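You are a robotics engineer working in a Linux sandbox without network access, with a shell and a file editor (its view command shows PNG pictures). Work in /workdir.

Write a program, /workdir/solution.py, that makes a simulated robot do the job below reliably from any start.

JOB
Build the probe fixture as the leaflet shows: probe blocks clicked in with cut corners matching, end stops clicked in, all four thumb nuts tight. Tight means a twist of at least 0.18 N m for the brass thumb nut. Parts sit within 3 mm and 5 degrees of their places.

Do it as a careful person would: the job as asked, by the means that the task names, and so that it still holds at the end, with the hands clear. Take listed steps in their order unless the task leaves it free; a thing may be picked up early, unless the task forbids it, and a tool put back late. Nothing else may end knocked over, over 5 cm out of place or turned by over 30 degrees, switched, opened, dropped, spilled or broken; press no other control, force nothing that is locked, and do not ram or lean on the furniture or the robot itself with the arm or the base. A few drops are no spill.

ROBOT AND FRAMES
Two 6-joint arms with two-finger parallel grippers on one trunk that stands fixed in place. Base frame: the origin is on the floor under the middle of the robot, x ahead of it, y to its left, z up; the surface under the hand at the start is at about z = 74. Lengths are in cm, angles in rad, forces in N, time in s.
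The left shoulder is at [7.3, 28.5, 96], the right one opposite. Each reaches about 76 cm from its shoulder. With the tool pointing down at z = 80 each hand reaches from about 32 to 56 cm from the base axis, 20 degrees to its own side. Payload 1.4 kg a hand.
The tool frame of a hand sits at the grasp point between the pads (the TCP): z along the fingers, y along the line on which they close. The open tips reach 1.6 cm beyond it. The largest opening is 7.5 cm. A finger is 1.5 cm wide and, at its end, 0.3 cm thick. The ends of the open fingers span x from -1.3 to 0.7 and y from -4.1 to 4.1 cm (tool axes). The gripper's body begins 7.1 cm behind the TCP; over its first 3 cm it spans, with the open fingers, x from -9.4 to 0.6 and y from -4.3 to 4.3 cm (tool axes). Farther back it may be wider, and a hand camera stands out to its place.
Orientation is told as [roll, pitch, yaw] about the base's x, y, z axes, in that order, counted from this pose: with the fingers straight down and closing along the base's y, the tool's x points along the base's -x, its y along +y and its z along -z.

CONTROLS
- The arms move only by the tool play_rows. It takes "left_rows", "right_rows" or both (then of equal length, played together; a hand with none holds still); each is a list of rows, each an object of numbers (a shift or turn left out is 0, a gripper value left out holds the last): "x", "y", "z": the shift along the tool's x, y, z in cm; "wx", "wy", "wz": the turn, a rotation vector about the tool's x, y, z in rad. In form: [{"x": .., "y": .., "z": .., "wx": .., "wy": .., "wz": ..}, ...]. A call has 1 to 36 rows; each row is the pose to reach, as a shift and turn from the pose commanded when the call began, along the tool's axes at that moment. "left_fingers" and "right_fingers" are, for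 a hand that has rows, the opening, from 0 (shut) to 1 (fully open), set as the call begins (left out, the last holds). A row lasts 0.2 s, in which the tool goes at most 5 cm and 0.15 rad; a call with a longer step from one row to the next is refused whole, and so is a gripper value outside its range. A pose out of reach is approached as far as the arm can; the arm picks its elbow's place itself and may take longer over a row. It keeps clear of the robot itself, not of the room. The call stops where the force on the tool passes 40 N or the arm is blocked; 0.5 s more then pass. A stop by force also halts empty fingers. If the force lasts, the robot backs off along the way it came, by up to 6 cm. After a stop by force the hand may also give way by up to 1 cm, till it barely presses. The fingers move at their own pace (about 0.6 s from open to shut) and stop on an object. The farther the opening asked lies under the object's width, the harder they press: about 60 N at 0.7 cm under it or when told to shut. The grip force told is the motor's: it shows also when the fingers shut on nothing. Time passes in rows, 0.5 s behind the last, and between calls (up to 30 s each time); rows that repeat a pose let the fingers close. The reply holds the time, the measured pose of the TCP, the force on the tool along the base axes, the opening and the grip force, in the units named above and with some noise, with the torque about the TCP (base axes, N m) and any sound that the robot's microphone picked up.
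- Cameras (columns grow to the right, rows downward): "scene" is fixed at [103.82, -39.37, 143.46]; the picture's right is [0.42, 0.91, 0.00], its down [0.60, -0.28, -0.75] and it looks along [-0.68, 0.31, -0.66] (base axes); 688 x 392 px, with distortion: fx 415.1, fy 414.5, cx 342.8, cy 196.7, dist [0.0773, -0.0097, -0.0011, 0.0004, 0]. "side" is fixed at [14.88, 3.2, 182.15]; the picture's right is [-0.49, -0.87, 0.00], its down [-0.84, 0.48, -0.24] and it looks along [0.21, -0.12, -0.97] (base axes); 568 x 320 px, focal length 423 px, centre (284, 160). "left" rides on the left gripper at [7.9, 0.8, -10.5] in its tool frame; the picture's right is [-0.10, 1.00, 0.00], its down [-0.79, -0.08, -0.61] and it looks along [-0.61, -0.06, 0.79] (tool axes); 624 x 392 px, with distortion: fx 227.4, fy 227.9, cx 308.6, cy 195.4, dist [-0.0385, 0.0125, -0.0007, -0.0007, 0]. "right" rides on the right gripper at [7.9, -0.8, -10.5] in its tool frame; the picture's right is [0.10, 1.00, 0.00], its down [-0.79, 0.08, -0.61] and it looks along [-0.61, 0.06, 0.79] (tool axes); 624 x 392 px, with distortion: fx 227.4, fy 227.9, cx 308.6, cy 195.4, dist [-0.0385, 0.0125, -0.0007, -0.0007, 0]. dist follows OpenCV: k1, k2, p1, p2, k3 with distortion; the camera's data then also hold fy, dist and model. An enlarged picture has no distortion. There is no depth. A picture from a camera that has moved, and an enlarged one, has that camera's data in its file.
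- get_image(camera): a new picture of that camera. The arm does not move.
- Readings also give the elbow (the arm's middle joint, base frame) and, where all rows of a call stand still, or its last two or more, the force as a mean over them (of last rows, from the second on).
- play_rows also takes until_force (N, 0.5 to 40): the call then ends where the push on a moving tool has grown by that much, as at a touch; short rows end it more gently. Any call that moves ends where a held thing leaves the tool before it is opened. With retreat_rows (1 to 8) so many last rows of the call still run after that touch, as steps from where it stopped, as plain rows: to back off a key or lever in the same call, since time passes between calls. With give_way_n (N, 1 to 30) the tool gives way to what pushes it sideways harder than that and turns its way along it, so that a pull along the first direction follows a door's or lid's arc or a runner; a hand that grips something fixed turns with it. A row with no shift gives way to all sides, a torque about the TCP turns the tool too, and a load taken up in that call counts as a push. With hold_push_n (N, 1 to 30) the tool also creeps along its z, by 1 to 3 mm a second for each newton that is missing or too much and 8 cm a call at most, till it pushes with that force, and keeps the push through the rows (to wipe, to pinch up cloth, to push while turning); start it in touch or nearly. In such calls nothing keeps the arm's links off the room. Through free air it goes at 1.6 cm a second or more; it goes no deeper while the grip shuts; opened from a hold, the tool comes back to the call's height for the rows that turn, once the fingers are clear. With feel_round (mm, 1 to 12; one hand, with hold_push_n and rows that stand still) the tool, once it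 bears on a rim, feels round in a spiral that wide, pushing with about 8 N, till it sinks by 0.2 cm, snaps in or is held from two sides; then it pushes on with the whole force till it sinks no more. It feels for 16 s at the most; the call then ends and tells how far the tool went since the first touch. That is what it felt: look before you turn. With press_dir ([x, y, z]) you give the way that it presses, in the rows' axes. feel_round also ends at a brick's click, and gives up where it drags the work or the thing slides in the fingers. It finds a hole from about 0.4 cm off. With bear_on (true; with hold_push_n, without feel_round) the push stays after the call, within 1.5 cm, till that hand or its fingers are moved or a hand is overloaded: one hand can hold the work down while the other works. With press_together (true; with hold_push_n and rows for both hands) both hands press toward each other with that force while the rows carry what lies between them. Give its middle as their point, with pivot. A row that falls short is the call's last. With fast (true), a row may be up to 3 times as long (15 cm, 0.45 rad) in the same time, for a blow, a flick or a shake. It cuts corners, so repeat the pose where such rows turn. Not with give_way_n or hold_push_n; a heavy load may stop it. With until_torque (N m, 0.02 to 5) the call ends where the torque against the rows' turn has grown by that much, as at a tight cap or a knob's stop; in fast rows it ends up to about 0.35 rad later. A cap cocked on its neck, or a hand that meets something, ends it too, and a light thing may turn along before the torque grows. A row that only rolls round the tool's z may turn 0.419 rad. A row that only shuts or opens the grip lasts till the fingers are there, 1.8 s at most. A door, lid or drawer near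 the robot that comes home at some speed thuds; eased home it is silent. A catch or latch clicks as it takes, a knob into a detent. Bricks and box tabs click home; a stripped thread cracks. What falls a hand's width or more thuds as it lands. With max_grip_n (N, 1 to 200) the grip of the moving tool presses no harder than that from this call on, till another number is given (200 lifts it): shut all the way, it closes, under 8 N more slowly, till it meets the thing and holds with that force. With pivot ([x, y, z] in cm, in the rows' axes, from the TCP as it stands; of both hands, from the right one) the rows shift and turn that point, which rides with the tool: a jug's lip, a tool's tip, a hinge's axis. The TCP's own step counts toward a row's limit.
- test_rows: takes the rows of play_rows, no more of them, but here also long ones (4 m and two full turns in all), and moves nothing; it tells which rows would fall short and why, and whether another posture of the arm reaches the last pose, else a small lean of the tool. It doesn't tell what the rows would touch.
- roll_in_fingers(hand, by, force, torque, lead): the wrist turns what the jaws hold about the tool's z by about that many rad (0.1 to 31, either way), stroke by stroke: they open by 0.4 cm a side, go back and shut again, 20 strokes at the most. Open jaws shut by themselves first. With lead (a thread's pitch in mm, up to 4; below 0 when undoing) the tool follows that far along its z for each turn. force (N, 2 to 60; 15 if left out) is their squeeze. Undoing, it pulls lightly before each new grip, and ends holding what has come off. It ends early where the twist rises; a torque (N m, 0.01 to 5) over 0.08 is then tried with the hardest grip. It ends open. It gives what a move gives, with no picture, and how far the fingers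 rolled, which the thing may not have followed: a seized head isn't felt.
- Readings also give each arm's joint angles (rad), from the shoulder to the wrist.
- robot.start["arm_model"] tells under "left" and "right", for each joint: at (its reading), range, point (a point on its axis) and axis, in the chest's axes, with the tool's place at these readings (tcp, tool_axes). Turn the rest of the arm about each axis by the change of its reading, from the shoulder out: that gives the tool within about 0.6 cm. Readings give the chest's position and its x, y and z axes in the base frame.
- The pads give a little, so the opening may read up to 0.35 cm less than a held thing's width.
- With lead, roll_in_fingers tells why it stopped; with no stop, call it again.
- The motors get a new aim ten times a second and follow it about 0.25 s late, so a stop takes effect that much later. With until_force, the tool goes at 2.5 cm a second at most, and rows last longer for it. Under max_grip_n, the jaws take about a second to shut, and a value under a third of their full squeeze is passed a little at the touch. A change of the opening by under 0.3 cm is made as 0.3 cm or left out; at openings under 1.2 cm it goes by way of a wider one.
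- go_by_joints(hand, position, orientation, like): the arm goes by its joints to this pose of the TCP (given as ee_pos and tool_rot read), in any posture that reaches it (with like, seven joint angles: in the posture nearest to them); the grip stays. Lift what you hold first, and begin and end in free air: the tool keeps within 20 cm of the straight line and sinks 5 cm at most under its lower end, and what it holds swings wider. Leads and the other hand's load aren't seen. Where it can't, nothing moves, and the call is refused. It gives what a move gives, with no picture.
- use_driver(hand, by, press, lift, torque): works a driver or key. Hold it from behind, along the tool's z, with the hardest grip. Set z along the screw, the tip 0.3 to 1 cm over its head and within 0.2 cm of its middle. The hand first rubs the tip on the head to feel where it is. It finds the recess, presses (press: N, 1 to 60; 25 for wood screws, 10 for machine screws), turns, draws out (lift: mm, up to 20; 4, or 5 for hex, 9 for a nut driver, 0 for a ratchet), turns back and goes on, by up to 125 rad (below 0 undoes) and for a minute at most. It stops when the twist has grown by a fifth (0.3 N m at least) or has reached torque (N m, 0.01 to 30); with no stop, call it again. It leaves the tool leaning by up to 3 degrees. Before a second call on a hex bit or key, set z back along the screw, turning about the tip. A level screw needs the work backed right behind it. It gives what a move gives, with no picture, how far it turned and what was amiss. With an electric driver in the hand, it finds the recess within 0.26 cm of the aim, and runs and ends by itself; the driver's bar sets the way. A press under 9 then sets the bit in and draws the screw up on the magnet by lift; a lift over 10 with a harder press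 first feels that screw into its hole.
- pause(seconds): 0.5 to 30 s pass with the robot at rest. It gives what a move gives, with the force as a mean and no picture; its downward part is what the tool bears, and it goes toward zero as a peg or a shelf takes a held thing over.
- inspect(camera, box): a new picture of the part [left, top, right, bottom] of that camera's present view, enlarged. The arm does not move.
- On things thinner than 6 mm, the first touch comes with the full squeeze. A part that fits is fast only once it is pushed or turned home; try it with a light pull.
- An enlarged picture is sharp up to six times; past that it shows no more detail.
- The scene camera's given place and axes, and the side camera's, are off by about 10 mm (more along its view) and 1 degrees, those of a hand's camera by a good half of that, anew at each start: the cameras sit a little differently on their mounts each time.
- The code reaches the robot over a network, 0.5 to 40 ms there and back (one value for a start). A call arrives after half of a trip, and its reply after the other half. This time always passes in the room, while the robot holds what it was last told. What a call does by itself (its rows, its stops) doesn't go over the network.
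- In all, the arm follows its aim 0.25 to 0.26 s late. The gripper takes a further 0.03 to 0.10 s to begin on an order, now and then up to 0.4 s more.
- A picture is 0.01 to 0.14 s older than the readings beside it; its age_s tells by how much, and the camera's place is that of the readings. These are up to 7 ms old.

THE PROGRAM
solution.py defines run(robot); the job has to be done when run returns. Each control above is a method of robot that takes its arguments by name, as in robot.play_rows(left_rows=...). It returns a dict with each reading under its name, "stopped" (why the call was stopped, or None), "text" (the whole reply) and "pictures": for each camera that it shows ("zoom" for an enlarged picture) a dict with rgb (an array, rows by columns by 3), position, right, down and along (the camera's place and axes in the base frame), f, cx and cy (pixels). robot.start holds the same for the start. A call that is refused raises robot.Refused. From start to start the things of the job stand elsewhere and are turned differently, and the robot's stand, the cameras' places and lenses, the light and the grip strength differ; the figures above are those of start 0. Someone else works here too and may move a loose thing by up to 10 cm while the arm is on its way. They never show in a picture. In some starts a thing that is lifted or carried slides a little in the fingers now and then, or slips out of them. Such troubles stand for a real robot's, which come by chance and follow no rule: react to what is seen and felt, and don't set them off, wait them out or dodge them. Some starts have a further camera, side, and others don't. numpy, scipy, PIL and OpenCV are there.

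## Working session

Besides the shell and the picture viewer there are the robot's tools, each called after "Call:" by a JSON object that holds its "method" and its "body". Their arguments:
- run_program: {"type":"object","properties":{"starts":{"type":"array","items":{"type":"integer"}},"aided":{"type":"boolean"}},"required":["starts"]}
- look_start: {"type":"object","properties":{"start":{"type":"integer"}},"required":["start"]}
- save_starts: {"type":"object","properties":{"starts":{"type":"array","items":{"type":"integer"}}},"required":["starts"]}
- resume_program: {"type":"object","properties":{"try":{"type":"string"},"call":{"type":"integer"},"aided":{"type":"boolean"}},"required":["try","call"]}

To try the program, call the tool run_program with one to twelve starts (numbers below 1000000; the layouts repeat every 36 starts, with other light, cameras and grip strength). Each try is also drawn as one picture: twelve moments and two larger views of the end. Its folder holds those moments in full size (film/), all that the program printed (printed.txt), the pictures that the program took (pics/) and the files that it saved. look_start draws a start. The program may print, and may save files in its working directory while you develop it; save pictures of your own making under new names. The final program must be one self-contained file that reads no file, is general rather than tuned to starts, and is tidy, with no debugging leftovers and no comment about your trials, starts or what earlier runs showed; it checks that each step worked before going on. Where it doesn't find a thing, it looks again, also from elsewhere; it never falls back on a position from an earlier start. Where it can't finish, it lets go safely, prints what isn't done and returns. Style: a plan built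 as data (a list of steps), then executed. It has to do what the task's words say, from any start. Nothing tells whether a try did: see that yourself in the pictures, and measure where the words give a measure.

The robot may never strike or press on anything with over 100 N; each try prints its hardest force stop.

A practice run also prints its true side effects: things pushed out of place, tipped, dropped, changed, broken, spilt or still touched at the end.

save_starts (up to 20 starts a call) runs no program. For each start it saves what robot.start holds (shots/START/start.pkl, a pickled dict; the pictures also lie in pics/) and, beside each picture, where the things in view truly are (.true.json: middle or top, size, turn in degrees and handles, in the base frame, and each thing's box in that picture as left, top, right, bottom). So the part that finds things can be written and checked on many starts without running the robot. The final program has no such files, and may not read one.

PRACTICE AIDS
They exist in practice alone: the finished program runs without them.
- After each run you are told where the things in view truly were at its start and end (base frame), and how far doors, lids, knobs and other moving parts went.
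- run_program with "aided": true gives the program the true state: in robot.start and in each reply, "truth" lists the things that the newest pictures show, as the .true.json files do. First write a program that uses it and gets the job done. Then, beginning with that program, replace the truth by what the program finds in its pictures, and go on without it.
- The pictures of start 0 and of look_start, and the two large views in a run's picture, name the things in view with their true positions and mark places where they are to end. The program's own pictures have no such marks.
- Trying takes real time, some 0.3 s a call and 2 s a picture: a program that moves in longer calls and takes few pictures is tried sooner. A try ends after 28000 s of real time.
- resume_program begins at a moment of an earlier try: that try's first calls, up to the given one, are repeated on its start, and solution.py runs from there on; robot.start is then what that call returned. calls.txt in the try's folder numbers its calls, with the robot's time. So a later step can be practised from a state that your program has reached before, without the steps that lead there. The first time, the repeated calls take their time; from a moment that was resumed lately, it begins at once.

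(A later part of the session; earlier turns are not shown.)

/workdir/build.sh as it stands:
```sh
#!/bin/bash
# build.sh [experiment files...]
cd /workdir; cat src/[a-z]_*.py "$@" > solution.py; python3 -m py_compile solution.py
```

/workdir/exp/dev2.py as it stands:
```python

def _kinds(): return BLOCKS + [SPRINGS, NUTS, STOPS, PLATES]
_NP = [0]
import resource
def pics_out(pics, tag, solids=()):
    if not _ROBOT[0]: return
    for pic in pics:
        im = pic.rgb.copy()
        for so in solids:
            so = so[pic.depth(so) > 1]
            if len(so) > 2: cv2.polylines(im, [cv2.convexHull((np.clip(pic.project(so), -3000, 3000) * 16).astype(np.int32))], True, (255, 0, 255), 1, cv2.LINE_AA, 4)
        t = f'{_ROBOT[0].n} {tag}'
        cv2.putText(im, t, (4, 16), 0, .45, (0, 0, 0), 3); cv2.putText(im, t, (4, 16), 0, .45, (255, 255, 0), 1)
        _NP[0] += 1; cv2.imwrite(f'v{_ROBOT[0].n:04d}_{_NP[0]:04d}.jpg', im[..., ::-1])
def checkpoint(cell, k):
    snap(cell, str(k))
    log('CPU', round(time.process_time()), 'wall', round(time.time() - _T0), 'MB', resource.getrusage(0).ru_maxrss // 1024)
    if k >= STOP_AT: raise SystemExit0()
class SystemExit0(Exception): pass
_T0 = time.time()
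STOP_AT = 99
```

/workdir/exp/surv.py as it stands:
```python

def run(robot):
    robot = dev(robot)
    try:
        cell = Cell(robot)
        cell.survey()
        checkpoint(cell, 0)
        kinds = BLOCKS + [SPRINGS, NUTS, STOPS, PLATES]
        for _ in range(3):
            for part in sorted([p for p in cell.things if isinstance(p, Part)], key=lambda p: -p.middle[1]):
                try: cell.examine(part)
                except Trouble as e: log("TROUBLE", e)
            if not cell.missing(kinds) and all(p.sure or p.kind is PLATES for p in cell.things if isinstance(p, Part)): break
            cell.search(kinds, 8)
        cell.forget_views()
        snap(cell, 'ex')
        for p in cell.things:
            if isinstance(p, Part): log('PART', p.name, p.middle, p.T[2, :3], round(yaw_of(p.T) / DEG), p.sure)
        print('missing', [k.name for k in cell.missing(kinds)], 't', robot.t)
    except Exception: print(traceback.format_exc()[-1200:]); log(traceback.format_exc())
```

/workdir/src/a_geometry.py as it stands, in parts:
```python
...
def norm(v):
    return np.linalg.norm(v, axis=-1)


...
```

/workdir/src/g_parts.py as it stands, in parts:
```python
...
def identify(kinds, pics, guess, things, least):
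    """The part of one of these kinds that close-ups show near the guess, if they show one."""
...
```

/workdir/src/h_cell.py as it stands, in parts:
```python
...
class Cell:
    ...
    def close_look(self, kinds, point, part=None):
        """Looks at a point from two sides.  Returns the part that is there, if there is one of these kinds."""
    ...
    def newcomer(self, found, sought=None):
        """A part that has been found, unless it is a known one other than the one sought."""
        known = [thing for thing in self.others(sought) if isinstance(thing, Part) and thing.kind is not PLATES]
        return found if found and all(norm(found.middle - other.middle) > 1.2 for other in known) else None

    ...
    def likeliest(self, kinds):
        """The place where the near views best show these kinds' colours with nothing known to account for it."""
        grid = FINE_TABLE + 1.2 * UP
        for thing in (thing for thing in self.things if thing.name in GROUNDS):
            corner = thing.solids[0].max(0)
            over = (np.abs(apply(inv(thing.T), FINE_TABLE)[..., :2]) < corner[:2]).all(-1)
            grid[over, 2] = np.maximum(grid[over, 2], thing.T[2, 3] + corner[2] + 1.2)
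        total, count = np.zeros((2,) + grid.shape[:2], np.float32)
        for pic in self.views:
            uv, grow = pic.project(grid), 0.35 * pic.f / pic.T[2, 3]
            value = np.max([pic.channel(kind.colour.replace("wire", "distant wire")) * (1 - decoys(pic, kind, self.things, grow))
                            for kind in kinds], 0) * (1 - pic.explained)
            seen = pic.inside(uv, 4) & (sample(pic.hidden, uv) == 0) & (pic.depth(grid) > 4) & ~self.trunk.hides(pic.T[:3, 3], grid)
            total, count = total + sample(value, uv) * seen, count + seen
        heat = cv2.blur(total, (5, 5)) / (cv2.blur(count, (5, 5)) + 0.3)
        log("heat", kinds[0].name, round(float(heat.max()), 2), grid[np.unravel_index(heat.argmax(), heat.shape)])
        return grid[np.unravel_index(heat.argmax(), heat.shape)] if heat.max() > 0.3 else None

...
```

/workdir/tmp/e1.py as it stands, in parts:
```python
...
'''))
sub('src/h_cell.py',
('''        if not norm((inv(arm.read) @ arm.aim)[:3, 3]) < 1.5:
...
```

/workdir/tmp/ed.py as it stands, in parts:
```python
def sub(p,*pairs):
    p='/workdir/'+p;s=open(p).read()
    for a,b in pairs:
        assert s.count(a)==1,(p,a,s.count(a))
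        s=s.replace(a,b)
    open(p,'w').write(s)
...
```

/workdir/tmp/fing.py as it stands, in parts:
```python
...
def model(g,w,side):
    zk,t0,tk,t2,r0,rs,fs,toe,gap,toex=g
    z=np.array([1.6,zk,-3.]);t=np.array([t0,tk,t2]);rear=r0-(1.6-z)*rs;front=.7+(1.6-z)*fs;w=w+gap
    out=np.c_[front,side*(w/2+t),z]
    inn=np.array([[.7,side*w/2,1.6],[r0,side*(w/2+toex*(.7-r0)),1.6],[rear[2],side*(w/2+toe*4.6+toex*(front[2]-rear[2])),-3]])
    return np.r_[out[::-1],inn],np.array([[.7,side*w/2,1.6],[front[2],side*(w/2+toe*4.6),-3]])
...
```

Call:
{"method": "run_program", "body": {"starts": [36,37,38,39,40,41,42,43,44,45,46,47]}}

```text
start 36: the program ran to its end; ended at 274 s after 206 calls; force stops 0; side effects: none; picture: runs/034_start36/film.png
truly, at the start (base frame, cm): white floating plate middle [39.6, 25.0, 75.3], turned -63.0 degrees; steel spring middle [62.4, -28.6, 75.3], turned -47.0 degrees; steel spring middle [34.8, -46.9, 75.3], turned -90.0 degrees; steel spring middle [27.0, -29.8, 75.3], turned -58.0 degrees; steel spring middle [29.6, -7.1, 75.3], turned 8.0 degrees; red probe block middle [51.4, -29.9, 76.3], turned -88.0 degrees; yellow probe block middle [26.4, -14.2, 75.5], turned -8.0 degrees; blue probe block middle [51.2, -24.4, 76.3], turned -88.0 degrees; green probe block middle [63.9, -33.4, 75.5], turned -159.0 degrees; brass thumb nut middle [36.3, -17.7, 75.7], turned -98.0 degrees; orange end stop middle [45.3, -19.1, 75.8], turned -88.0 degrees; brass thumb nut middle [35.0, -24.8, 75.7], turned -88.0 degrees; orange end stop middle [45.4, -24.6, 75.8], turned -88.0 degrees; brass thumb nut middle [38.3, -29.9, 75.7], turned -40.0 degrees; orange end stop middle [45.6, -30.1, 75.8], turned -88.0 degrees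; brass thumb nut middle [41.3, -50.2, 75.0], turned -41.0 degrees
truly, at the end (base frame, cm): white floating plate middle [39.6, 25.0, 75.3], turned -63.0 degrees; steel spring middle [62.4, -28.6, 75.3], turned -47.0 degrees; steel spring middle [34.8, -46.9, 75.3], turned -90.0 degrees; steel spring middle [27.0, -29.8, 75.3], turned -58.0 degrees; steel spring middle [29.6, -7.1, 75.3], turned 8.0 degrees; red probe block middle [51.4, -29.9, 76.3], turned -88.0 degrees; yellow probe block middle [26.4, -14.2, 75.5], turned -8.0 degrees; blue probe block middle [51.2, -24.4, 76.3], turned -88.0 degrees; green probe block middle [63.9, -33.4, 75.5], turned -159.0 degrees; brass thumb nut middle [36.3, -17.7, 75.7], turned -98.0 degrees; orange end stop middle [45.3, -19.1, 75.8], turned -88.0 degrees; brass thumb nut middle [35.0, -24.8, 75.7], turned -88.0 degrees; orange end stop middle [45.4, -24.6, 75.8], turned -88.0 degrees; brass thumb nut middle [38.3, -29.9, 75.7], turned -40.0 degrees; orange end stop middle [45.6, -30.1, 75.8], turned -88.0 degrees; brass thumb nut middle [41.3, -50.2, 75.0], turned -41.0 degrees
missing [] t 274.3

start 37: the program ran to its end; ended at 151 s after 97 calls; force stops 0; side effects: none; picture: runs/034_start37/film.png
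truly, at the start (base frame, cm): white floating plate middle [48.4, 24.8, 75.3], turned 117.0 degrees; steel spring middle [69.5, -27.4, 75.3], turned 116.0 degrees; steel spring middle [36.2, -36.0, 75.3], turned 96.0 degrees; steel spring middle [46.3, -19.6, 76.0], turned -13.0 degrees; steel spring middle [53.2, -44.8, 75.3], turned -180.0 degrees; red probe block middle [61.0, -32.3, 76.3], turned -90.0 degrees; yellow probe block middle [38.8, -11.7, 75.5], turned 1.0 degrees; blue probe block middle [61.0, -26.8, 76.3], turned -90.0 degrees; green probe block middle [65.3, -45.9, 75.5], turned -161.0 degrees; brass thumb nut middle [42.2, 0.6, 75.0], turned -161.0 degrees; orange end stop middle [55.2, -21.3, 75.8], turned -90.0 degrees; brass thumb nut middle [44.8, -26.7, 75.7], turned -90.0 degrees; orange end stop middle [55.2, -26.8, 75.8], turned -90.0 degrees; brass thumb nut middle [44.8, -32.2, 75.7], turned -90.0 degrees; orange end stop middle [55.2, -32.3, 75.8], turned -90.0 degrees; brass thumb nut middle [38.8, -43.1, 75.0], turned 62.0 degrees
truly, at the end (base frame, cm): white floating plate middle [48.4, 24.8, 75.3], turned 117.0 degrees; steel spring middle [69.5, -27.4, 75.3], turned 116.0 degrees; steel spring middle [36.2, -36.0, 75.3], turned 96.0 degrees; steel spring middle [46.3, -19.6, 76.0], turned -13.0 degrees; steel spring middle [53.2, -44.8, 75.3], turned -180.0 degrees; red probe block middle [61.0, -32.3, 76.3], turned -90.0 degrees; yellow probe block middle [38.8, -11.7, 75.5], turned 1.0 degrees; blue probe block middle [61.0, -26.8, 76.3], turned -90.0 degrees; green probe block middle [65.3, -45.9, 75.5], turned -161.0 degrees; brass thumb nut middle [42.2, 0.6, 75.0], turned -161.0 degrees; orange end stop middle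 [55.2, -21.3, 75.8], turned -90.0 degrees; brass thumb nut middle [44.8, -26.7, 75.7], turned -90.0 degrees; orange end stop middle [55.2, -26.8, 75.8], turned -90.0 degrees; brass thumb nut middle [44.8, -32.2, 75.7], turned -90.0 degrees; orange end stop middle [55.2, -32.3, 75.8], turned -90.0 degrees; brass thumb nut middle [38.8, -43.1, 75.0], turned 62.0 degrees
Traceback (most recent call last):
  File "solution.py", line 2542, in run
    cell.survey()
    ~~~~~~~~~~~^^
  File "solution.py", line 1806, in survey
    self.gather()
    ~~~~~~~~~~~^^
  File "solution.py", line 1773, in gather
    part = self.newcomer(pics and identify(kinds, pics, point, self.things, 0.5)) or self.close_look(kinds, point)
                                                                                     ~~~~~~~~~~~~~~~^^^^^^^^^^^^^^
  File "solution.py", line 1653, in close_look
    arm = self.look_from(point, part, steepness, lambda way: 3 * np.minimum(norm(way - ways[-1]), 0.5 * len(ways)))
  File "solution.py", line 1645, in look_from
    arm = self.go_to_best(options)[1]
          ~~~~~~~~~~~~~~~^^^^^^^^^
  File "solution.py", line 1568, in go_to_best
    raise Trouble("there is no place to look from")
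<run_path>.Trouble: there is no place to look from

start 38: the program ran to its end; ended at 318 s after 227 calls; force stops 0; side effects: none; picture: runs/034_start38/film.png
truly, at the start (base frame, cm): white floating plate middle [44.3, 39.1, 75.3], turned 81.0 degrees; steel spring middle [25.9, -22.8, 75.3], turned -1.0 degrees; steel spring middle [58.6, -9.4, 75.3], turned -166.0 degrees; steel spring middle [59.7, -17.6, 75.3], turned -156.0 degrees; steel spring middle [36.7, -34.0, 75.3], turned -71.0 degrees; red probe block middle [51.0, -22.3, 76.3], turned -90.0 degrees; yellow probe block middle [33.4, 6.0, 75.5], turned -61.0 degrees; blue probe block middle [51.0, -16.8, 76.3], turned -90.0 degrees; green probe block middle [43.8, -33.8, 75.3], turned -2.0 degrees; brass thumb nut middle [26.2, -3.2, 75.0], turned -38.0 degrees; orange end stop middle [45.2, -11.3, 75.8], turned -90.0 degrees; brass thumb nut middle [34.8, -16.7, 75.7], turned -90.0 degrees; orange end stop middle [45.2, -16.8, 75.8], turned -90.0 degrees; brass thumb nut middle [41.2, -23.8, 75.7], turned 84.0 degrees; orange end stop middle [45.2, -22.3, 75.8], turned -90.0 degrees; brass thumb nut middle [26.9, -29.8, 75.0], turned 101.0 degrees
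truly, at the end (base frame, cm): white floating plate middle [44.3, 39.1, 75.3], turned 81.0 degrees; steel spring middle [25.9, -22.8, 75.3], turned -1.0 degrees; steel spring middle [58.6, -9.4, 75.3], turned -166.0 degrees; steel spring middle [59.7, -17.6, 75.3], turned -156.0 degrees; steel spring middle [36.7, -34.0, 75.3], turned -71.0 degrees; red probe block middle [51.0, -22.3, 76.3], turned -90.0 degrees; yellow probe block middle [33.4, 6.0, 75.5], turned -61.0 degrees; blue probe block middle [51.0, -16.8, 76.3], turned -90.0 degrees; green probe block middle [43.8, -33.8, 75.3], turned -2.0 degrees; brass thumb nut middle [26.2, -3.2, 75.0], turned -38.0 degrees; orange end stop middle [45.2, -11.3, 75.8], turned -90.0 degrees; brass thumb nut middle [34.8, -16.7, 75.7], turned -90.0 degrees; orange end stop middle [45.2, -16.8, 75.8], turned -90.0 degrees; brass thumb nut middle [41.2, -23.8, 75.7], turned 84.0 degrees; orange end stop middle [45.2, -22.3, 75.8], turned -90.0 degrees; brass thumb nut middle [26.9, -29.8, 75.0], turned 101.0 degrees
missing [] t 317.5

start 39: the program ran to its end; ended at 283 s after 214 calls; force stops 0; side effects: none; picture: runs/034_start39/film.png
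truly, at the start (base frame, cm): white floating plate middle [41.0, 41.5, 75.3], turned 84.0 degrees; steel spring middle [59.2, -21.2, 75.3], turned 49.0 degrees; steel spring middle [51.4, -11.5, 74.7], turned -97.0 degrees; steel spring middle [27.6, 17.6, 75.3], turned -67.0 degrees; steel spring middle [51.8, 16.0, 75.3], turned -49.0 degrees; red probe block middle [46.6, -16.6, 76.3], turned -92.0 degrees; yellow probe block middle [51.6, -2.7, 75.5], turned -66.0 degrees; blue probe block middle [46.7, -11.1, 76.3], turned -92.0 degrees; green probe block middle [39.5, -29.4, 75.5], turned -113.0 degrees; brass thumb nut middle [23.8, 1.1, 75.0], turned 167.0 degrees; orange end stop middle [41.1, -5.4, 75.8], turned -92.0 degrees; brass thumb nut middle [35.7, -12.1, 75.8], turned 29.0 degrees; orange end stop middle [40.9, -10.9, 75.8], turned -92.0 degrees; brass thumb nut middle [30.4, -16.1, 75.7], turned -92.0 degrees; orange end stop middle [40.8, -16.4, 75.8], turned -92.0 degrees; brass thumb nut middle [23.2, -29.0, 75.0], turned -111.0 degrees
truly, at the end (base frame, cm): white floating plate middle [41.0, 41.5, 75.3], turned 84.0 degrees; steel spring middle [59.2, -21.2, 75.3], turned 49.0 degrees; steel spring middle [51.4, -11.5, 74.7], turned -97.0 degrees; steel spring middle [27.6, 17.6, 75.3], turned -67.0 degrees; steel spring middle [51.8, 16.0, 75.3], turned -49.0 degrees; red probe block middle [46.6, -16.6, 76.3], turned -92.0 degrees; yellow probe block middle [51.6, -2.7, 75.5], turned -66.0 degrees; blue probe block middle [46.7, -11.1, 76.3], turned -92.0 degrees; green probe block middle [39.5, -29.4, 75.5], turned -113.0 degrees; brass thumb nut middle [23.8, 1.1, 75.0], turned 167.0 degrees; orange end stop middle [41.1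, -5.4, 75.8], turned -92.0 degrees; brass thumb nut middle [35.7, -12.1, 75.8], turned 29.0 degrees; orange end stop middle [40.9, -10.9, 75.8], turned -92.0 degrees; brass thumb nut middle [30.4, -16.1, 75.7], turned -92.0 degrees; orange end stop middle [40.8, -16.4, 75.8], turned -92.0 degrees; brass thumb nut middle [23.2, -29.0, 75.0], turned -111.0 degrees
missing [] t 282.4

start 40: the program ran to its end; ended at 293 s after 215 calls; force stops 0; side effects: none; picture: runs/034_start40/film.png
truly, at the start (base frame, cm): white floating plate middle [46.9, 28.4, 75.3], turned 156.0 degrees; steel spring middle [34.8, -19.9, 75.3], turned -86.0 degrees; steel spring middle [47.2, -41.7, 75.3], turned 65.0 degrees; steel spring middle [61.3, -37.3, 74.7], turned 2.0 degrees; steel spring middle [65.7, -8.2, 75.3], turned -170.0 degrees; red probe block middle [61.0, -27.2, 76.3], turned -90.0 degrees; yellow probe block middle [36.5, -2.9, 75.5], turned 103.0 degrees; blue probe block middle [61.0, -21.7, 76.3], turned -90.0 degrees; green probe block middle [58.6, -41.5, 75.5], turned 0.0 degrees; brass thumb nut middle [42.1, -10.1, 75.0], turned -65.0 degrees; orange end stop middle [55.2, -16.2, 75.8], turned -90.0 degrees; brass thumb nut middle [44.8, -21.7, 75.7], turned -90.0 degrees; orange end stop middle [55.2, -21.7, 75.8], turned -90.0 degrees; brass thumb nut middle [44.8, -27.2, 75.7], turned -90.0 degrees; orange end stop middle [55.2, -27.2, 75.8], turned -90.0 degrees; brass thumb nut middle [74.0, -34.6, 75.0], turned 44.0 degrees
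truly, at the end (base frame, cm): white floating plate middle [46.9, 28.4, 75.3], turned 156.0 degrees; steel spring middle [34.8, -19.9, 75.3], turned -86.0 degrees; steel spring middle [47.2, -41.7, 75.3], turned 65.0 degrees; steel spring middle [61.3, -37.3, 74.7], turned 2.0 degrees; steel spring middle [65.7, -8.2, 75.3], turned -170.0 degrees; red probe block middle [61.0, -27.2, 76.3], turned -90.0 degrees; yellow probe block middle [36.5, -2.9, 75.5], turned 103.0 degrees; blue probe block middle [61.0, -21.7, 76.3], turned -90.0 degrees; green probe block middle [58.6, -41.5, 75.5], turned 0.0 degrees; brass thumb nut middle [42.1, -10.1, 75.0], turned -65.0 degrees; orange end stop middle [55.2, -16.2, 75.8], turned -90.0 degrees; brass thumb nut middle [44.9, -21.7, 75.7], turned -90.0 degrees; orange end stop middle [55.2, -21.7, 75.8], turned -90.0 degrees; brass thumb nut middle [44.8, -27.2, 75.7], turned -90.0 degrees; orange end stop middle [55.2, -27.2, 75.8], turned -90.0 degrees; brass thumb nut middle [74.0, -34.6, 75.0], turned 44.0 degrees
missing [] t 292.6

start 41: the program ran to its end; ended at 201 s after 146 calls; force stops 0; side effects: none; picture: runs/034_start41/film.png
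truly, at the start (base frame, cm): white floating plate middle [43.8, 22.9, 75.3], turned -62.0 degrees; steel spring middle [40.3, -38.9, 76.0], turned 39.0 degrees; steel spring middle [65.6, -31.1, 75.3], turned 73.0 degrees; steel spring middle [39.8, -54.1, 75.3], turned -175.0 degrees; steel spring middle [28.5, -27.6, 75.3], turned 177.0 degrees; red probe block middle [51.0, -37.3, 76.3], turned -90.0 degrees; yellow probe block middle [26.6, -5.1, 75.5], turned -130.0 degrees; blue probe block middle [51.0, -31.8, 76.3], turned -90.0 degrees; green probe block middle [68.2, -39.9, 75.5], turned -179.0 degrees; brass thumb nut middle [33.0, -12.3, 75.0], turned 72.0 degrees; orange end stop middle [45.2, -26.3, 75.8], turned -90.0 degrees; brass thumb nut middle [34.8, -31.8, 75.7], turned -90.0 degrees; orange end stop middle [45.2, -31.8, 75.8], turned -90.0 degrees; brass thumb nut middle [34.8, -37.3, 75.7], turned -90.0 degrees; orange end stop middle [44.8, -39.6, 75.3], turned 128.0 degrees; brass thumb nut middle [40.6, -48.7, 75.0], turned 152.0 degrees
truly, at the end (base frame, cm): white floating plate middle [43.8, 22.9, 75.3], turned -62.0 degrees; steel spring middle [40.3, -38.9, 76.0], turned 39.0 degrees; steel spring middle [65.6, -31.1, 75.3], turned 73.0 degrees; steel spring middle [39.8, -54.1, 75.3], turned -175.0 degrees; steel spring middle [28.5, -27.6, 75.3], turned 177.0 degrees; red probe block middle [51.0, -37.3, 76.3], turned -90.0 degrees; yellow probe block middle [26.6, -5.1, 75.5], turned -130.0 degrees; blue probe block middle [51.0, -31.8, 76.3], turned -90.0 degrees; green probe block middle [68.2, -39.9, 75.5], turned -179.0 degrees; brass thumb nut middle [33.0, -12.3, 75.0], turned 72.0 degrees; orange end stop middle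 [45.2, -26.3, 75.8], turned -90.0 degrees; brass thumb nut middle [34.8, -31.8, 75.7], turned -90.0 degrees; orange end stop middle [45.2, -31.8, 75.8], turned -90.0 degrees; brass thumb nut middle [34.8, -37.3, 75.7], turned -90.0 degrees; orange end stop middle [44.8, -39.6, 75.3], turned 128.0 degrees; brass thumb nut middle [40.6, -48.7, 75.0], turned 152.0 degrees
missing [] t 200.8

start 42: the program ran to its end; ended at 232 s after 170 calls; force stops 0; side effects: none; picture: runs/034_start42/film.png
truly, at the start (base frame, cm): white floating plate middle [38.3, 27.0, 75.3], turned 94.0 degrees; steel spring middle [34.9, -16.4, 75.3], turned -115.0 degrees; steel spring middle [28.9, -25.1, 75.3], turned 116.0 degrees; steel spring middle [33.7, -8.9, 75.3], turned 166.0 degrees; steel spring middle [57.5, -17.5, 75.3], turned -111.0 degrees; red probe block middle [51.0, -32.3, 76.3], turned -90.0 degrees; yellow probe block middle [28.9, -7.2, 75.5], turned 65.0 degrees; blue probe block middle [51.0, -26.8, 76.3], turned -90.0 degrees; green probe block middle [63.3, -34.7, 75.5], turned -122.0 degrees; brass thumb nut middle [25.7, -15.5, 75.0], turned -70.0 degrees; orange end stop middle [45.2, -21.3, 75.8], turned -90.0 degrees; brass thumb nut middle [34.8, -26.7, 75.7], turned -90.0 degrees; orange end stop middle [44.9, -24.0, 75.3], turned -4.0 degrees; brass thumb nut middle [34.8, -32.2, 75.7], turned -90.0 degrees; orange end stop middle [45.2, -32.3, 75.8], turned -90.0 degrees; brass thumb nut middle [31.8, -47.7, 75.0], turned -158.0 degrees
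truly, at the end (base frame, cm): white floating plate middle [38.3, 27.0, 75.3], turned 94.0 degrees; steel spring middle [34.9, -16.4, 75.3], turned -115.0 degrees; steel spring middle [28.9, -25.1, 75.3], turned 116.0 degrees; steel spring middle [33.7, -8.9, 75.3], turned 166.0 degrees; steel spring middle [57.5, -17.5, 75.3], turned -111.0 degrees; red probe block middle [51.0, -32.3, 76.3], turned -90.0 degrees; yellow probe block middle [28.9, -7.2, 75.5], turned 65.0 degrees; blue probe block middle [51.0, -26.8, 76.3], turned -90.0 degrees; green probe block middle [63.3, -34.7, 75.5], turned -122.0 degrees; brass thumb nut middle [25.7, -15.5, 75.0], turned -70.0 degrees; orange end stop middle [45.2, -21.3, 75.8], turned -90.0 degrees; brass thumb nut middle [34.8, -26.7, 75.7], turned -90.0 degrees; orange end stop middle [44.9, -24.0, 75.3], turned -4.0 degrees; brass thumb nut middle [34.8, -32.2, 75.7], turned -90.0 degrees; orange end stop middle [45.2, -32.3, 75.8], turned -90.0 degrees; brass thumb nut middle [31.8, -47.7, 75.0], turned -158.0 degrees
missing [] t 231.6

start 43: the program ran to its end; ended at 320 s after 211 calls; force stops 0; side effects: none; picture: runs/034_start43/film.png
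truly, at the start (base frame, cm): white floating plate middle [50.8, 29.1, 75.3], turned -51.0 degrees; steel spring middle [42.1, -21.5, 74.7], turned 172.0 degrees; steel spring middle [24.4, -37.9, 75.3], turned 139.0 degrees; steel spring middle [27.1, -33.9, 75.3], turned 155.0 degrees; steel spring middle [60.4, -32.4, 75.3], turned -35.0 degrees; red probe block middle [55.6, -38.2, 75.9], turned -20.0 degrees; yellow probe block middle [52.9, -21.7, 75.9], turned -113.0 degrees; blue probe block middle [51.0, -31.8, 76.3], turned -90.0 degrees; green probe block middle [70.2, -41.3, 75.5], turned -127.0 degrees; brass thumb nut middle [27.0, -19.3, 75.0], turned -142.0 degrees; orange end stop middle [45.0, -24.2, 75.3], turned -173.0 degrees; brass thumb nut middle [34.8, -31.8, 75.7], turned -90.0 degrees; orange end stop middle [45.2, -31.8, 75.8], turned -90.0 degrees; brass thumb nut middle [40.2, -39.2, 75.7], turned -138.0 degrees; orange end stop middle [45.2, -37.3, 75.8], turned -90.0 degrees; brass thumb nut middle [26.2, -45.3, 75.0], turned -66.0 degrees
truly, at the end (base frame, cm): white floating plate middle [50.8, 29.1, 75.3], turned -51.0 degrees; steel spring middle [42.1, -21.5, 74.7], turned 172.0 degrees; steel spring middle [24.4, -37.9, 75.3], turned 139.0 degrees; steel spring middle [27.1, -33.9, 75.3], turned 155.0 degrees; steel spring middle [60.4, -32.4, 75.3], turned -35.0 degrees; red probe block middle [55.6, -38.2, 75.9], turned -20.0 degrees; yellow probe block middle [52.9, -21.7, 75.9], turned -113.0 degrees; blue probe block middle [51.0, -31.8, 76.3], turned -90.0 degrees; green probe block middle [70.2, -41.3, 75.5], turned -127.0 degrees; brass thumb nut middle [27.0, -19.3, 75.0], turned -142.0 degrees; orange end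 stop middle [45.0, -24.2, 75.3], turned -173.0 degrees; brass thumb nut middle [34.8, -31.8, 75.7], turned -90.0 degrees; orange end stop middle [45.2, -31.8, 75.8], turned -90.0 degrees; brass thumb nut middle [40.2, -39.2, 75.7], turned -138.0 degrees; orange end stop middle [45.2, -37.3, 75.8], turned -90.0 degrees; brass thumb nut middle [26.2, -45.3, 75.0], turned -66.0 degrees
missing [] t 319.5

start 44: the program ran to its end; ended at 311 s after 243 calls; force stops 0; side effects: none; picture: runs/034_start44/film.png
truly, at the start (base frame, cm): white floating plate middle [47.9, 30.0, 75.3], turned -10.0 degrees; steel spring middle [26.9, -13.1, 75.3], turned -27.0 degrees; steel spring middle [31.8, 2.3, 75.3], turned 83.0 degrees; steel spring middle [28.8, -37.3, 75.3], turned -101.0 degrees; steel spring middle [30.3, -40.9, 74.7], turned -79.0 degrees; red probe block middle [51.0, -32.3, 76.3], turned -90.0 degrees; yellow probe block middle [44.7, -16.9, 75.9], turned 137.0 degrees; blue probe block middle [51.0, -26.8, 76.3], turned -90.0 degrees; green probe block middle [42.4, -49.4, 75.5], turned -18.0 degrees; brass thumb nut middle [26.6, 4.5, 75.0], turned 35.0 degrees; orange end stop middle [45.2, -21.3, 75.8], turned -90.0 degrees; brass thumb nut middle [34.8, -26.8, 75.7], turned -90.0 degrees; orange end stop middle [45.2, -26.8, 75.8], turned -90.0 degrees; brass thumb nut middle [34.8, -32.3, 75.7], turned -90.0 degrees; orange end stop middle [45.2, -32.3, 75.8], turned -90.0 degrees; brass thumb nut middle [50.4, -50.8, 75.0], turned -94.0 degrees
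truly, at the end (base frame, cm): white floating plate middle [47.9, 30.0, 75.3], turned -10.0 degrees; steel spring middle [26.9, -13.1, 75.3], turned -27.0 degrees; steel spring middle [31.8, 2.3, 75.3], turned 83.0 degrees; steel spring middle [28.8, -37.3, 75.3], turned -101.0 degrees; steel spring middle [30.3, -40.9, 74.7], turned -79.0 degrees; red probe block middle [51.0, -32.3, 76.3], turned -90.0 degrees; yellow probe block middle [44.7, -16.9, 75.9], turned 137.0 degrees; blue probe block middle [51.0, -26.8, 76.3], turned -90.0 degrees; green probe block middle [42.4, -49.4, 75.5], turned -18.0 degrees; brass thumb nut middle [26.6, 4.5, 75.0], turned 35.0 degrees; orange end stop middle [45.2, -21.3, 75.8], turned -90.0 degrees; brass thumb nut middle [34.8, -26.8, 75.7], turned -90.0 degrees; orange end stop middle [45.2, -26.8, 75.8], turned -90.0 degrees; brass thumb nut middle [34.8, -32.3, 75.7], turned -90.0 degrees; orange end stop middle [45.2, -32.3, 75.8], turned -90.0 degrees; brass thumb nut middle [50.4, -50.8, 75.0], turned -94.0 degrees
missing [] t 310.9

start 45: the program ran to its end; ended at 315 s after 231 calls; force stops 0; side effects: none; picture: runs/034_start45/film.png
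truly, at the start (base frame, cm): white floating plate middle [54.7, 27.9, 75.3], turned 6.0 degrees; steel spring middle [68.8, -53.9, 75.3], turned 55.0 degrees; steel spring middle [49.4, -51.4, 75.3], turned 133.0 degrees; steel spring middle [37.8, -8.5, 75.3], turned 79.0 degrees; steel spring middle [76.5, -32.1, 75.3], turned 32.0 degrees; red probe block middle [56.5, -36.8, 76.3], turned -89.0 degrees; yellow probe block middle [47.7, -20.2, 75.3], turned 176.0 degrees; blue probe block middle [56.4, -31.3, 76.3], turned -89.0 degrees; green probe block middle [38.2, -54.0, 75.5], turned 165.0 degrees; brass thumb nut middle [41.8, -16.9, 75.0], turned -57.0 degrees; orange end stop middle [50.6, -25.9, 75.8], turned -89.0 degrees; brass thumb nut middle [46.4, -32.8, 75.7], turned 136.0 degrees; orange end stop middle [50.6, -31.4, 75.8], turned -89.0 degrees; brass thumb nut middle [40.3, -37.1, 75.7], turned -89.0 degrees; orange end stop middle [50.7, -36.9, 75.8], turned -89.0 degrees; brass thumb nut middle [67.8, -47.0, 75.0], turned 73.0 degrees
truly, at the end (base frame, cm): white floating plate middle [54.7, 27.9, 75.3], turned 6.0 degrees; steel spring middle [68.8, -53.9, 75.3], turned 55.0 degrees; steel spring middle [49.4, -51.4, 75.3], turned 133.0 degrees; steel spring middle [37.8, -8.5, 75.3], turned 79.0 degrees; steel spring middle [76.5, -32.1, 75.3], turned 32.0 degrees; red probe block middle [56.5, -36.8, 76.3], turned -89.0 degrees; yellow probe block middle [47.7, -20.2, 75.3], turned 176.0 degrees; blue probe block middle [56.4, -31.3, 76.3], turned -89.0 degrees; green probe block middle [38.2, -54.0, 75.5], turned 165.0 degrees; brass thumb nut middle [41.8, -16.9, 75.0], turned -57.0 degrees; orange end stop middle [50.6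, -25.9, 75.8], turned -89.0 degrees; brass thumb nut middle [46.4, -32.8, 75.7], turned 136.0 degrees; orange end stop middle [50.6, -31.4, 75.8], turned -89.0 degrees; brass thumb nut middle [40.3, -37.1, 75.7], turned -89.0 degrees; orange end stop middle [50.7, -36.9, 75.8], turned -89.0 degrees; brass thumb nut middle [67.8, -47.0, 75.0], turned 73.0 degrees
missing [] t 315.1

start 46: the program ran to its end; ended at 370 s after 287 calls; force stops 0; side effects: none; picture: runs/034_start46/film.png
truly, at the start (base frame, cm): white floating plate middle [47.1, 37.2, 75.3], turned 159.0 degrees; steel spring middle [43.9, -30.6, 76.0], turned 135.0 degrees; steel spring middle [62.6, -29.3, 75.3], turned -140.0 degrees; steel spring middle [33.2, -3.5, 75.3], turned 179.0 degrees; steel spring middle [58.6, -43.7, 75.3], turned -39.0 degrees; red probe block middle [56.0, -27.2, 76.3], turned -90.0 degrees; yellow probe block middle [51.2, -10.5, 75.7], turned 17.0 degrees; blue probe block middle [56.0, -21.7, 76.3], turned -90.0 degrees; green probe block middle [68.2, -34.6, 75.5], turned -160.0 degrees; brass thumb nut middle [36.5, 4.3, 75.0], turned -16.0 degrees; orange end stop middle [50.2, -16.2, 75.8], turned -90.0 degrees; brass thumb nut middle [39.8, -21.7, 75.7], turned -90.0 degrees; orange end stop middle [50.2, -21.7, 75.8], turned -90.0 degrees; brass thumb nut middle [45.4, -26.0, 75.8], turned -129.0 degrees; orange end stop middle [50.2, -27.2, 75.8], turned -90.0 degrees; brass thumb nut middle [49.3, -47.7, 75.0], turned -131.0 degrees
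truly, at the end (base frame, cm): white floating plate middle [51.4, 31.1, 75.3], turned 159.0 degrees; steel spring middle [43.9, -30.6, 76.0], turned 135.0 degrees; steel spring middle [62.6, -29.3, 75.3], turned -140.0 degrees; steel spring middle [33.2, -3.5, 75.3], turned 179.0 degrees; steel spring middle [58.6, -43.7, 75.3], turned -39.0 degrees; red probe block middle [56.0, -27.2, 76.3], turned -90.0 degrees; yellow probe block middle [51.2, -10.5, 75.7], turned 17.0 degrees; blue probe block middle [56.0, -21.7, 76.3], turned -90.0 degrees; green probe block middle [68.2, -34.6, 75.5], turned -160.0 degrees; brass thumb nut middle [36.5, 4.3, 75.0], turned -16.0 degrees; orange end stop middle [50.2, -16.2, 75.8], turned -90.0 degrees; brass thumb nut middle [39.8, -21.7, 75.7], turned -90.0 degrees; orange end stop middle [50.2, -21.7, 75.8], turned -90.0 degrees; brass thumb nut middle [45.4, -26.0, 75.8], turned -129.0 degrees; orange end stop middle [50.2, -27.2, 75.8], turned -90.0 degrees; brass thumb nut middle [49.3, -47.7, 75.0], turned -131.0 degrees
missing [] t 369.8

start 47: the program ran to its end; ended at 299 s after 223 calls; force stops 0; side effects: none; picture: runs/034_start47/film.png
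truly, at the start (base frame, cm): white floating plate middle [56.1, 34.7, 75.3], turned 110.0 degrees; steel spring middle [66.3, 11.8, 75.3], turned -159.0 degrees; steel spring middle [37.3, -16.7, 75.3], turned -152.0 degrees; steel spring middle [74.7, -23.7, 75.3], turned -147.0 degrees; steel spring middle [36.4, -7.7, 75.3], turned 72.0 degrees; red probe block middle [61.0, -22.3, 76.3], turned -90.0 degrees; yellow probe block middle [38.4, -2.9, 75.5], turned -34.0 degrees; blue probe block middle [61.0, -16.8, 76.3], turned -90.0 degrees; green probe block middle [43.6, -29.4, 76.2], turned -152.0 degrees; brass thumb nut middle [40.6, 2.1, 75.0], turned 91.0 degrees; orange end stop middle [55.2, -11.3, 75.8], turned -90.0 degrees; brass thumb nut middle [44.8, -16.8, 75.7], turned -90.0 degrees; orange end stop middle [55.2, -16.8, 75.8], turned -90.0 degrees; brass thumb nut middle [44.8, -22.3, 75.7], turned -90.0 degrees; orange end stop middle [55.2, -22.3, 75.8], turned -90.0 degrees; brass thumb nut middle [59.7, -41.3, 75.0], turned 147.0 degrees
truly, at the end (base frame, cm): white floating plate middle [56.1, 34.7, 75.3], turned 110.0 degrees; steel spring middle [66.3, 11.8, 75.3], turned -159.0 degrees; steel spring middle [37.3, -16.7, 75.3], turned -152.0 degrees; steel spring middle [74.7, -23.7, 75.3], turned -147.0 degrees; steel spring middle [36.4, -7.7, 75.3], turned 72.0 degrees; red probe block middle [61.0, -22.3, 76.3], turned -90.0 degrees; yellow probe block middle [38.4, -2.9, 75.5], turned -34.0 degrees; blue probe block middle [61.0, -16.8, 76.3], turned -90.0 degrees; green probe block middle [43.6, -29.4, 76.2], turned -152.0 degrees; brass thumb nut middle [40.6, 2.1, 75.0], turned 91.0 degrees; orange end stop middle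 [55.2, -11.3, 75.8], turned -90.0 degrees; brass thumb nut middle [44.8, -16.8, 75.7], turned -90.0 degrees; orange end stop middle [55.2, -16.8, 75.8], turned -90.0 degrees; brass thumb nut middle [44.8, -22.3, 75.7], turned -90.0 degrees; orange end stop middle [55.2, -22.3, 75.8], turned -90.0 degrees; brass thumb nut middle [59.7, -41.3, 75.0], turned 147.0 degrees
missing [] t 298.9
```

```bash
cd /workdir && tail -22 runs/034_start37/log.txt | cut -c1-200 | head -12; grep -h "TROUBLE" runs/034_*/log.txt; for s in 36 38 39 40 41 42 43 44 45 46 47; do echo $s; grep PART runs/034_start$s/log.txt | awk '{$1="";$2="";$3=""; print}' | grep -v "\[ *-\?0\. *-\?0\. *1\. *\]" | cut -c1-110; done
```

```text
[97 151s] identify spring 1 [ -1.86 -43.1    1.19] up [0.68 0.6  0.43] yaw -113 m 0.59 fill 0.77 score 4.7 gap -0.00
[97 151s] heat spring 0.44 [ 28.8 -28.4   1.2]
[97 151s] identify spring 1 [ 30.43 -28.77   1.26] up [-0. -0.  1.] yaw 0 m 0.16 fill 0.76 score 2.6 gap -0.04
[97 151s] Traceback (most recent call last):
  File "solution.py", line 2542, in run
    cell.survey()
    ~~~~~~~~~~~^^
  File "solution.py", line 1806, in survey
    self.gather()
    ~~~~~~~~~~~^^
  File "solution.py", line 1773, in gather
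    part = self.newcomer(pics and identify(kinds, pics, point, self.things, 0.5)) or self.close_look(kinds, point)
[195 263s] TROUBLE the spring is not where it was
36
38
   green probe block [ -1.17 -41.38 1.3 ] [ 1. -0. 0.] 90 True
39
   spring [ 11.26 -24.64 0.7 ] [0. 1. 0.] 85 True
   spring [ 19.29 -34.32 1.05] [0.03 0.04 1. ] -6 True
40
   spring [ 6.2 -40.08 0.7 ] [-0. 1. 0.] 0 True
41
   end stop [ 0.07 -32.7 1.35] [0. 1. 0.] 37 True
42
   end stop [ -0.47 -22.04 1.35] [-0. 1. -0.] -94 True
43
   red probe block [ 10.6 -31. 1.77] [-0.1 0.27 0.96] 72 True
   end stop [ 0.34 -17.26 1.35] [-0. 1. 0.] 97 True
   yellow probe block [ 7.92 -14.75 1.81] [ 0.1 -0.23 0.97] -22 True
   end stop [ 11.72 -39.12 0.65] [0. 1. 0.] 165 True
   spring [ -2.94 -14.68 0.7 ] [-0. 1. 0.] 167 True
44
   yellow probe block [ -0.38 -14.84 2.02] [0.21 0.2 0.96] -135 True
   end stop [ 0.3 -19.44 2.23] [ 0. -0.11 0.99] 0 True
   spring [-14.64 -38.55 0.7 ] [0. 1. 0.] 103 True
45
   yellow probe block [ -7.23 -13.4 1.3 ] [1. 0. 0.] -108 True
46
   yellow probe block [ 1.08 -13.77 1.74] [-0.76 -0.03 0.65] 107 True
47
   green probe block [-11.56 -37.21 2.07] [-0.01 0. 1. ] -62 True
```

```bash
cd /workdir && cat tmp/ed.py && python3 - <<'E'
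import sys; sys.path.insert(0,'tmp')
from ed import *
sub('src/h_cell.py',
('''                part = self.newcomer(pics and identify(kinds, pics, point, self.things, 0.5)) or self.close_look(kinds, point)
''','''                part = self.newcomer(pics and identify(kinds, pics, point, self.things, 0.5))
                with contextlib.suppress(Trouble):
                    part = part or self.close_look(kinds, point)
'''),
('''        heat = cv2.blur(total, (5, 5)) / (cv2.blur(count, (5, 5)) + 0.3)
''','''        near = np.min([norm((grid - arm.model.mount[:3, 3])[..., :2]) for arm in self.arms], 0) < 74
        heat = near * cv2.blur(total, (5, 5)) / (cv2.blur(count, (5, 5)) + 0.3)
'''))
E
./build.sh exp/dev.py exp/dev2.py exp/surv.py
```

```text
def sub(p,*pairs):
    p='/workdir/'+p;s=open(p).read()
    for a,b in pairs:
        assert s.count(a)==1,(p,a,s.count(a))
        s=s.replace(a,b)
    open(p,'w').write(s)
def between(p,a,b,new):
    p='/workdir/'+p;s=open(p).read();i=s.index(a);j=s.index(b,i) if b else len(s)
    open(p,'w').write(s[:i]+new+s[j:])
```

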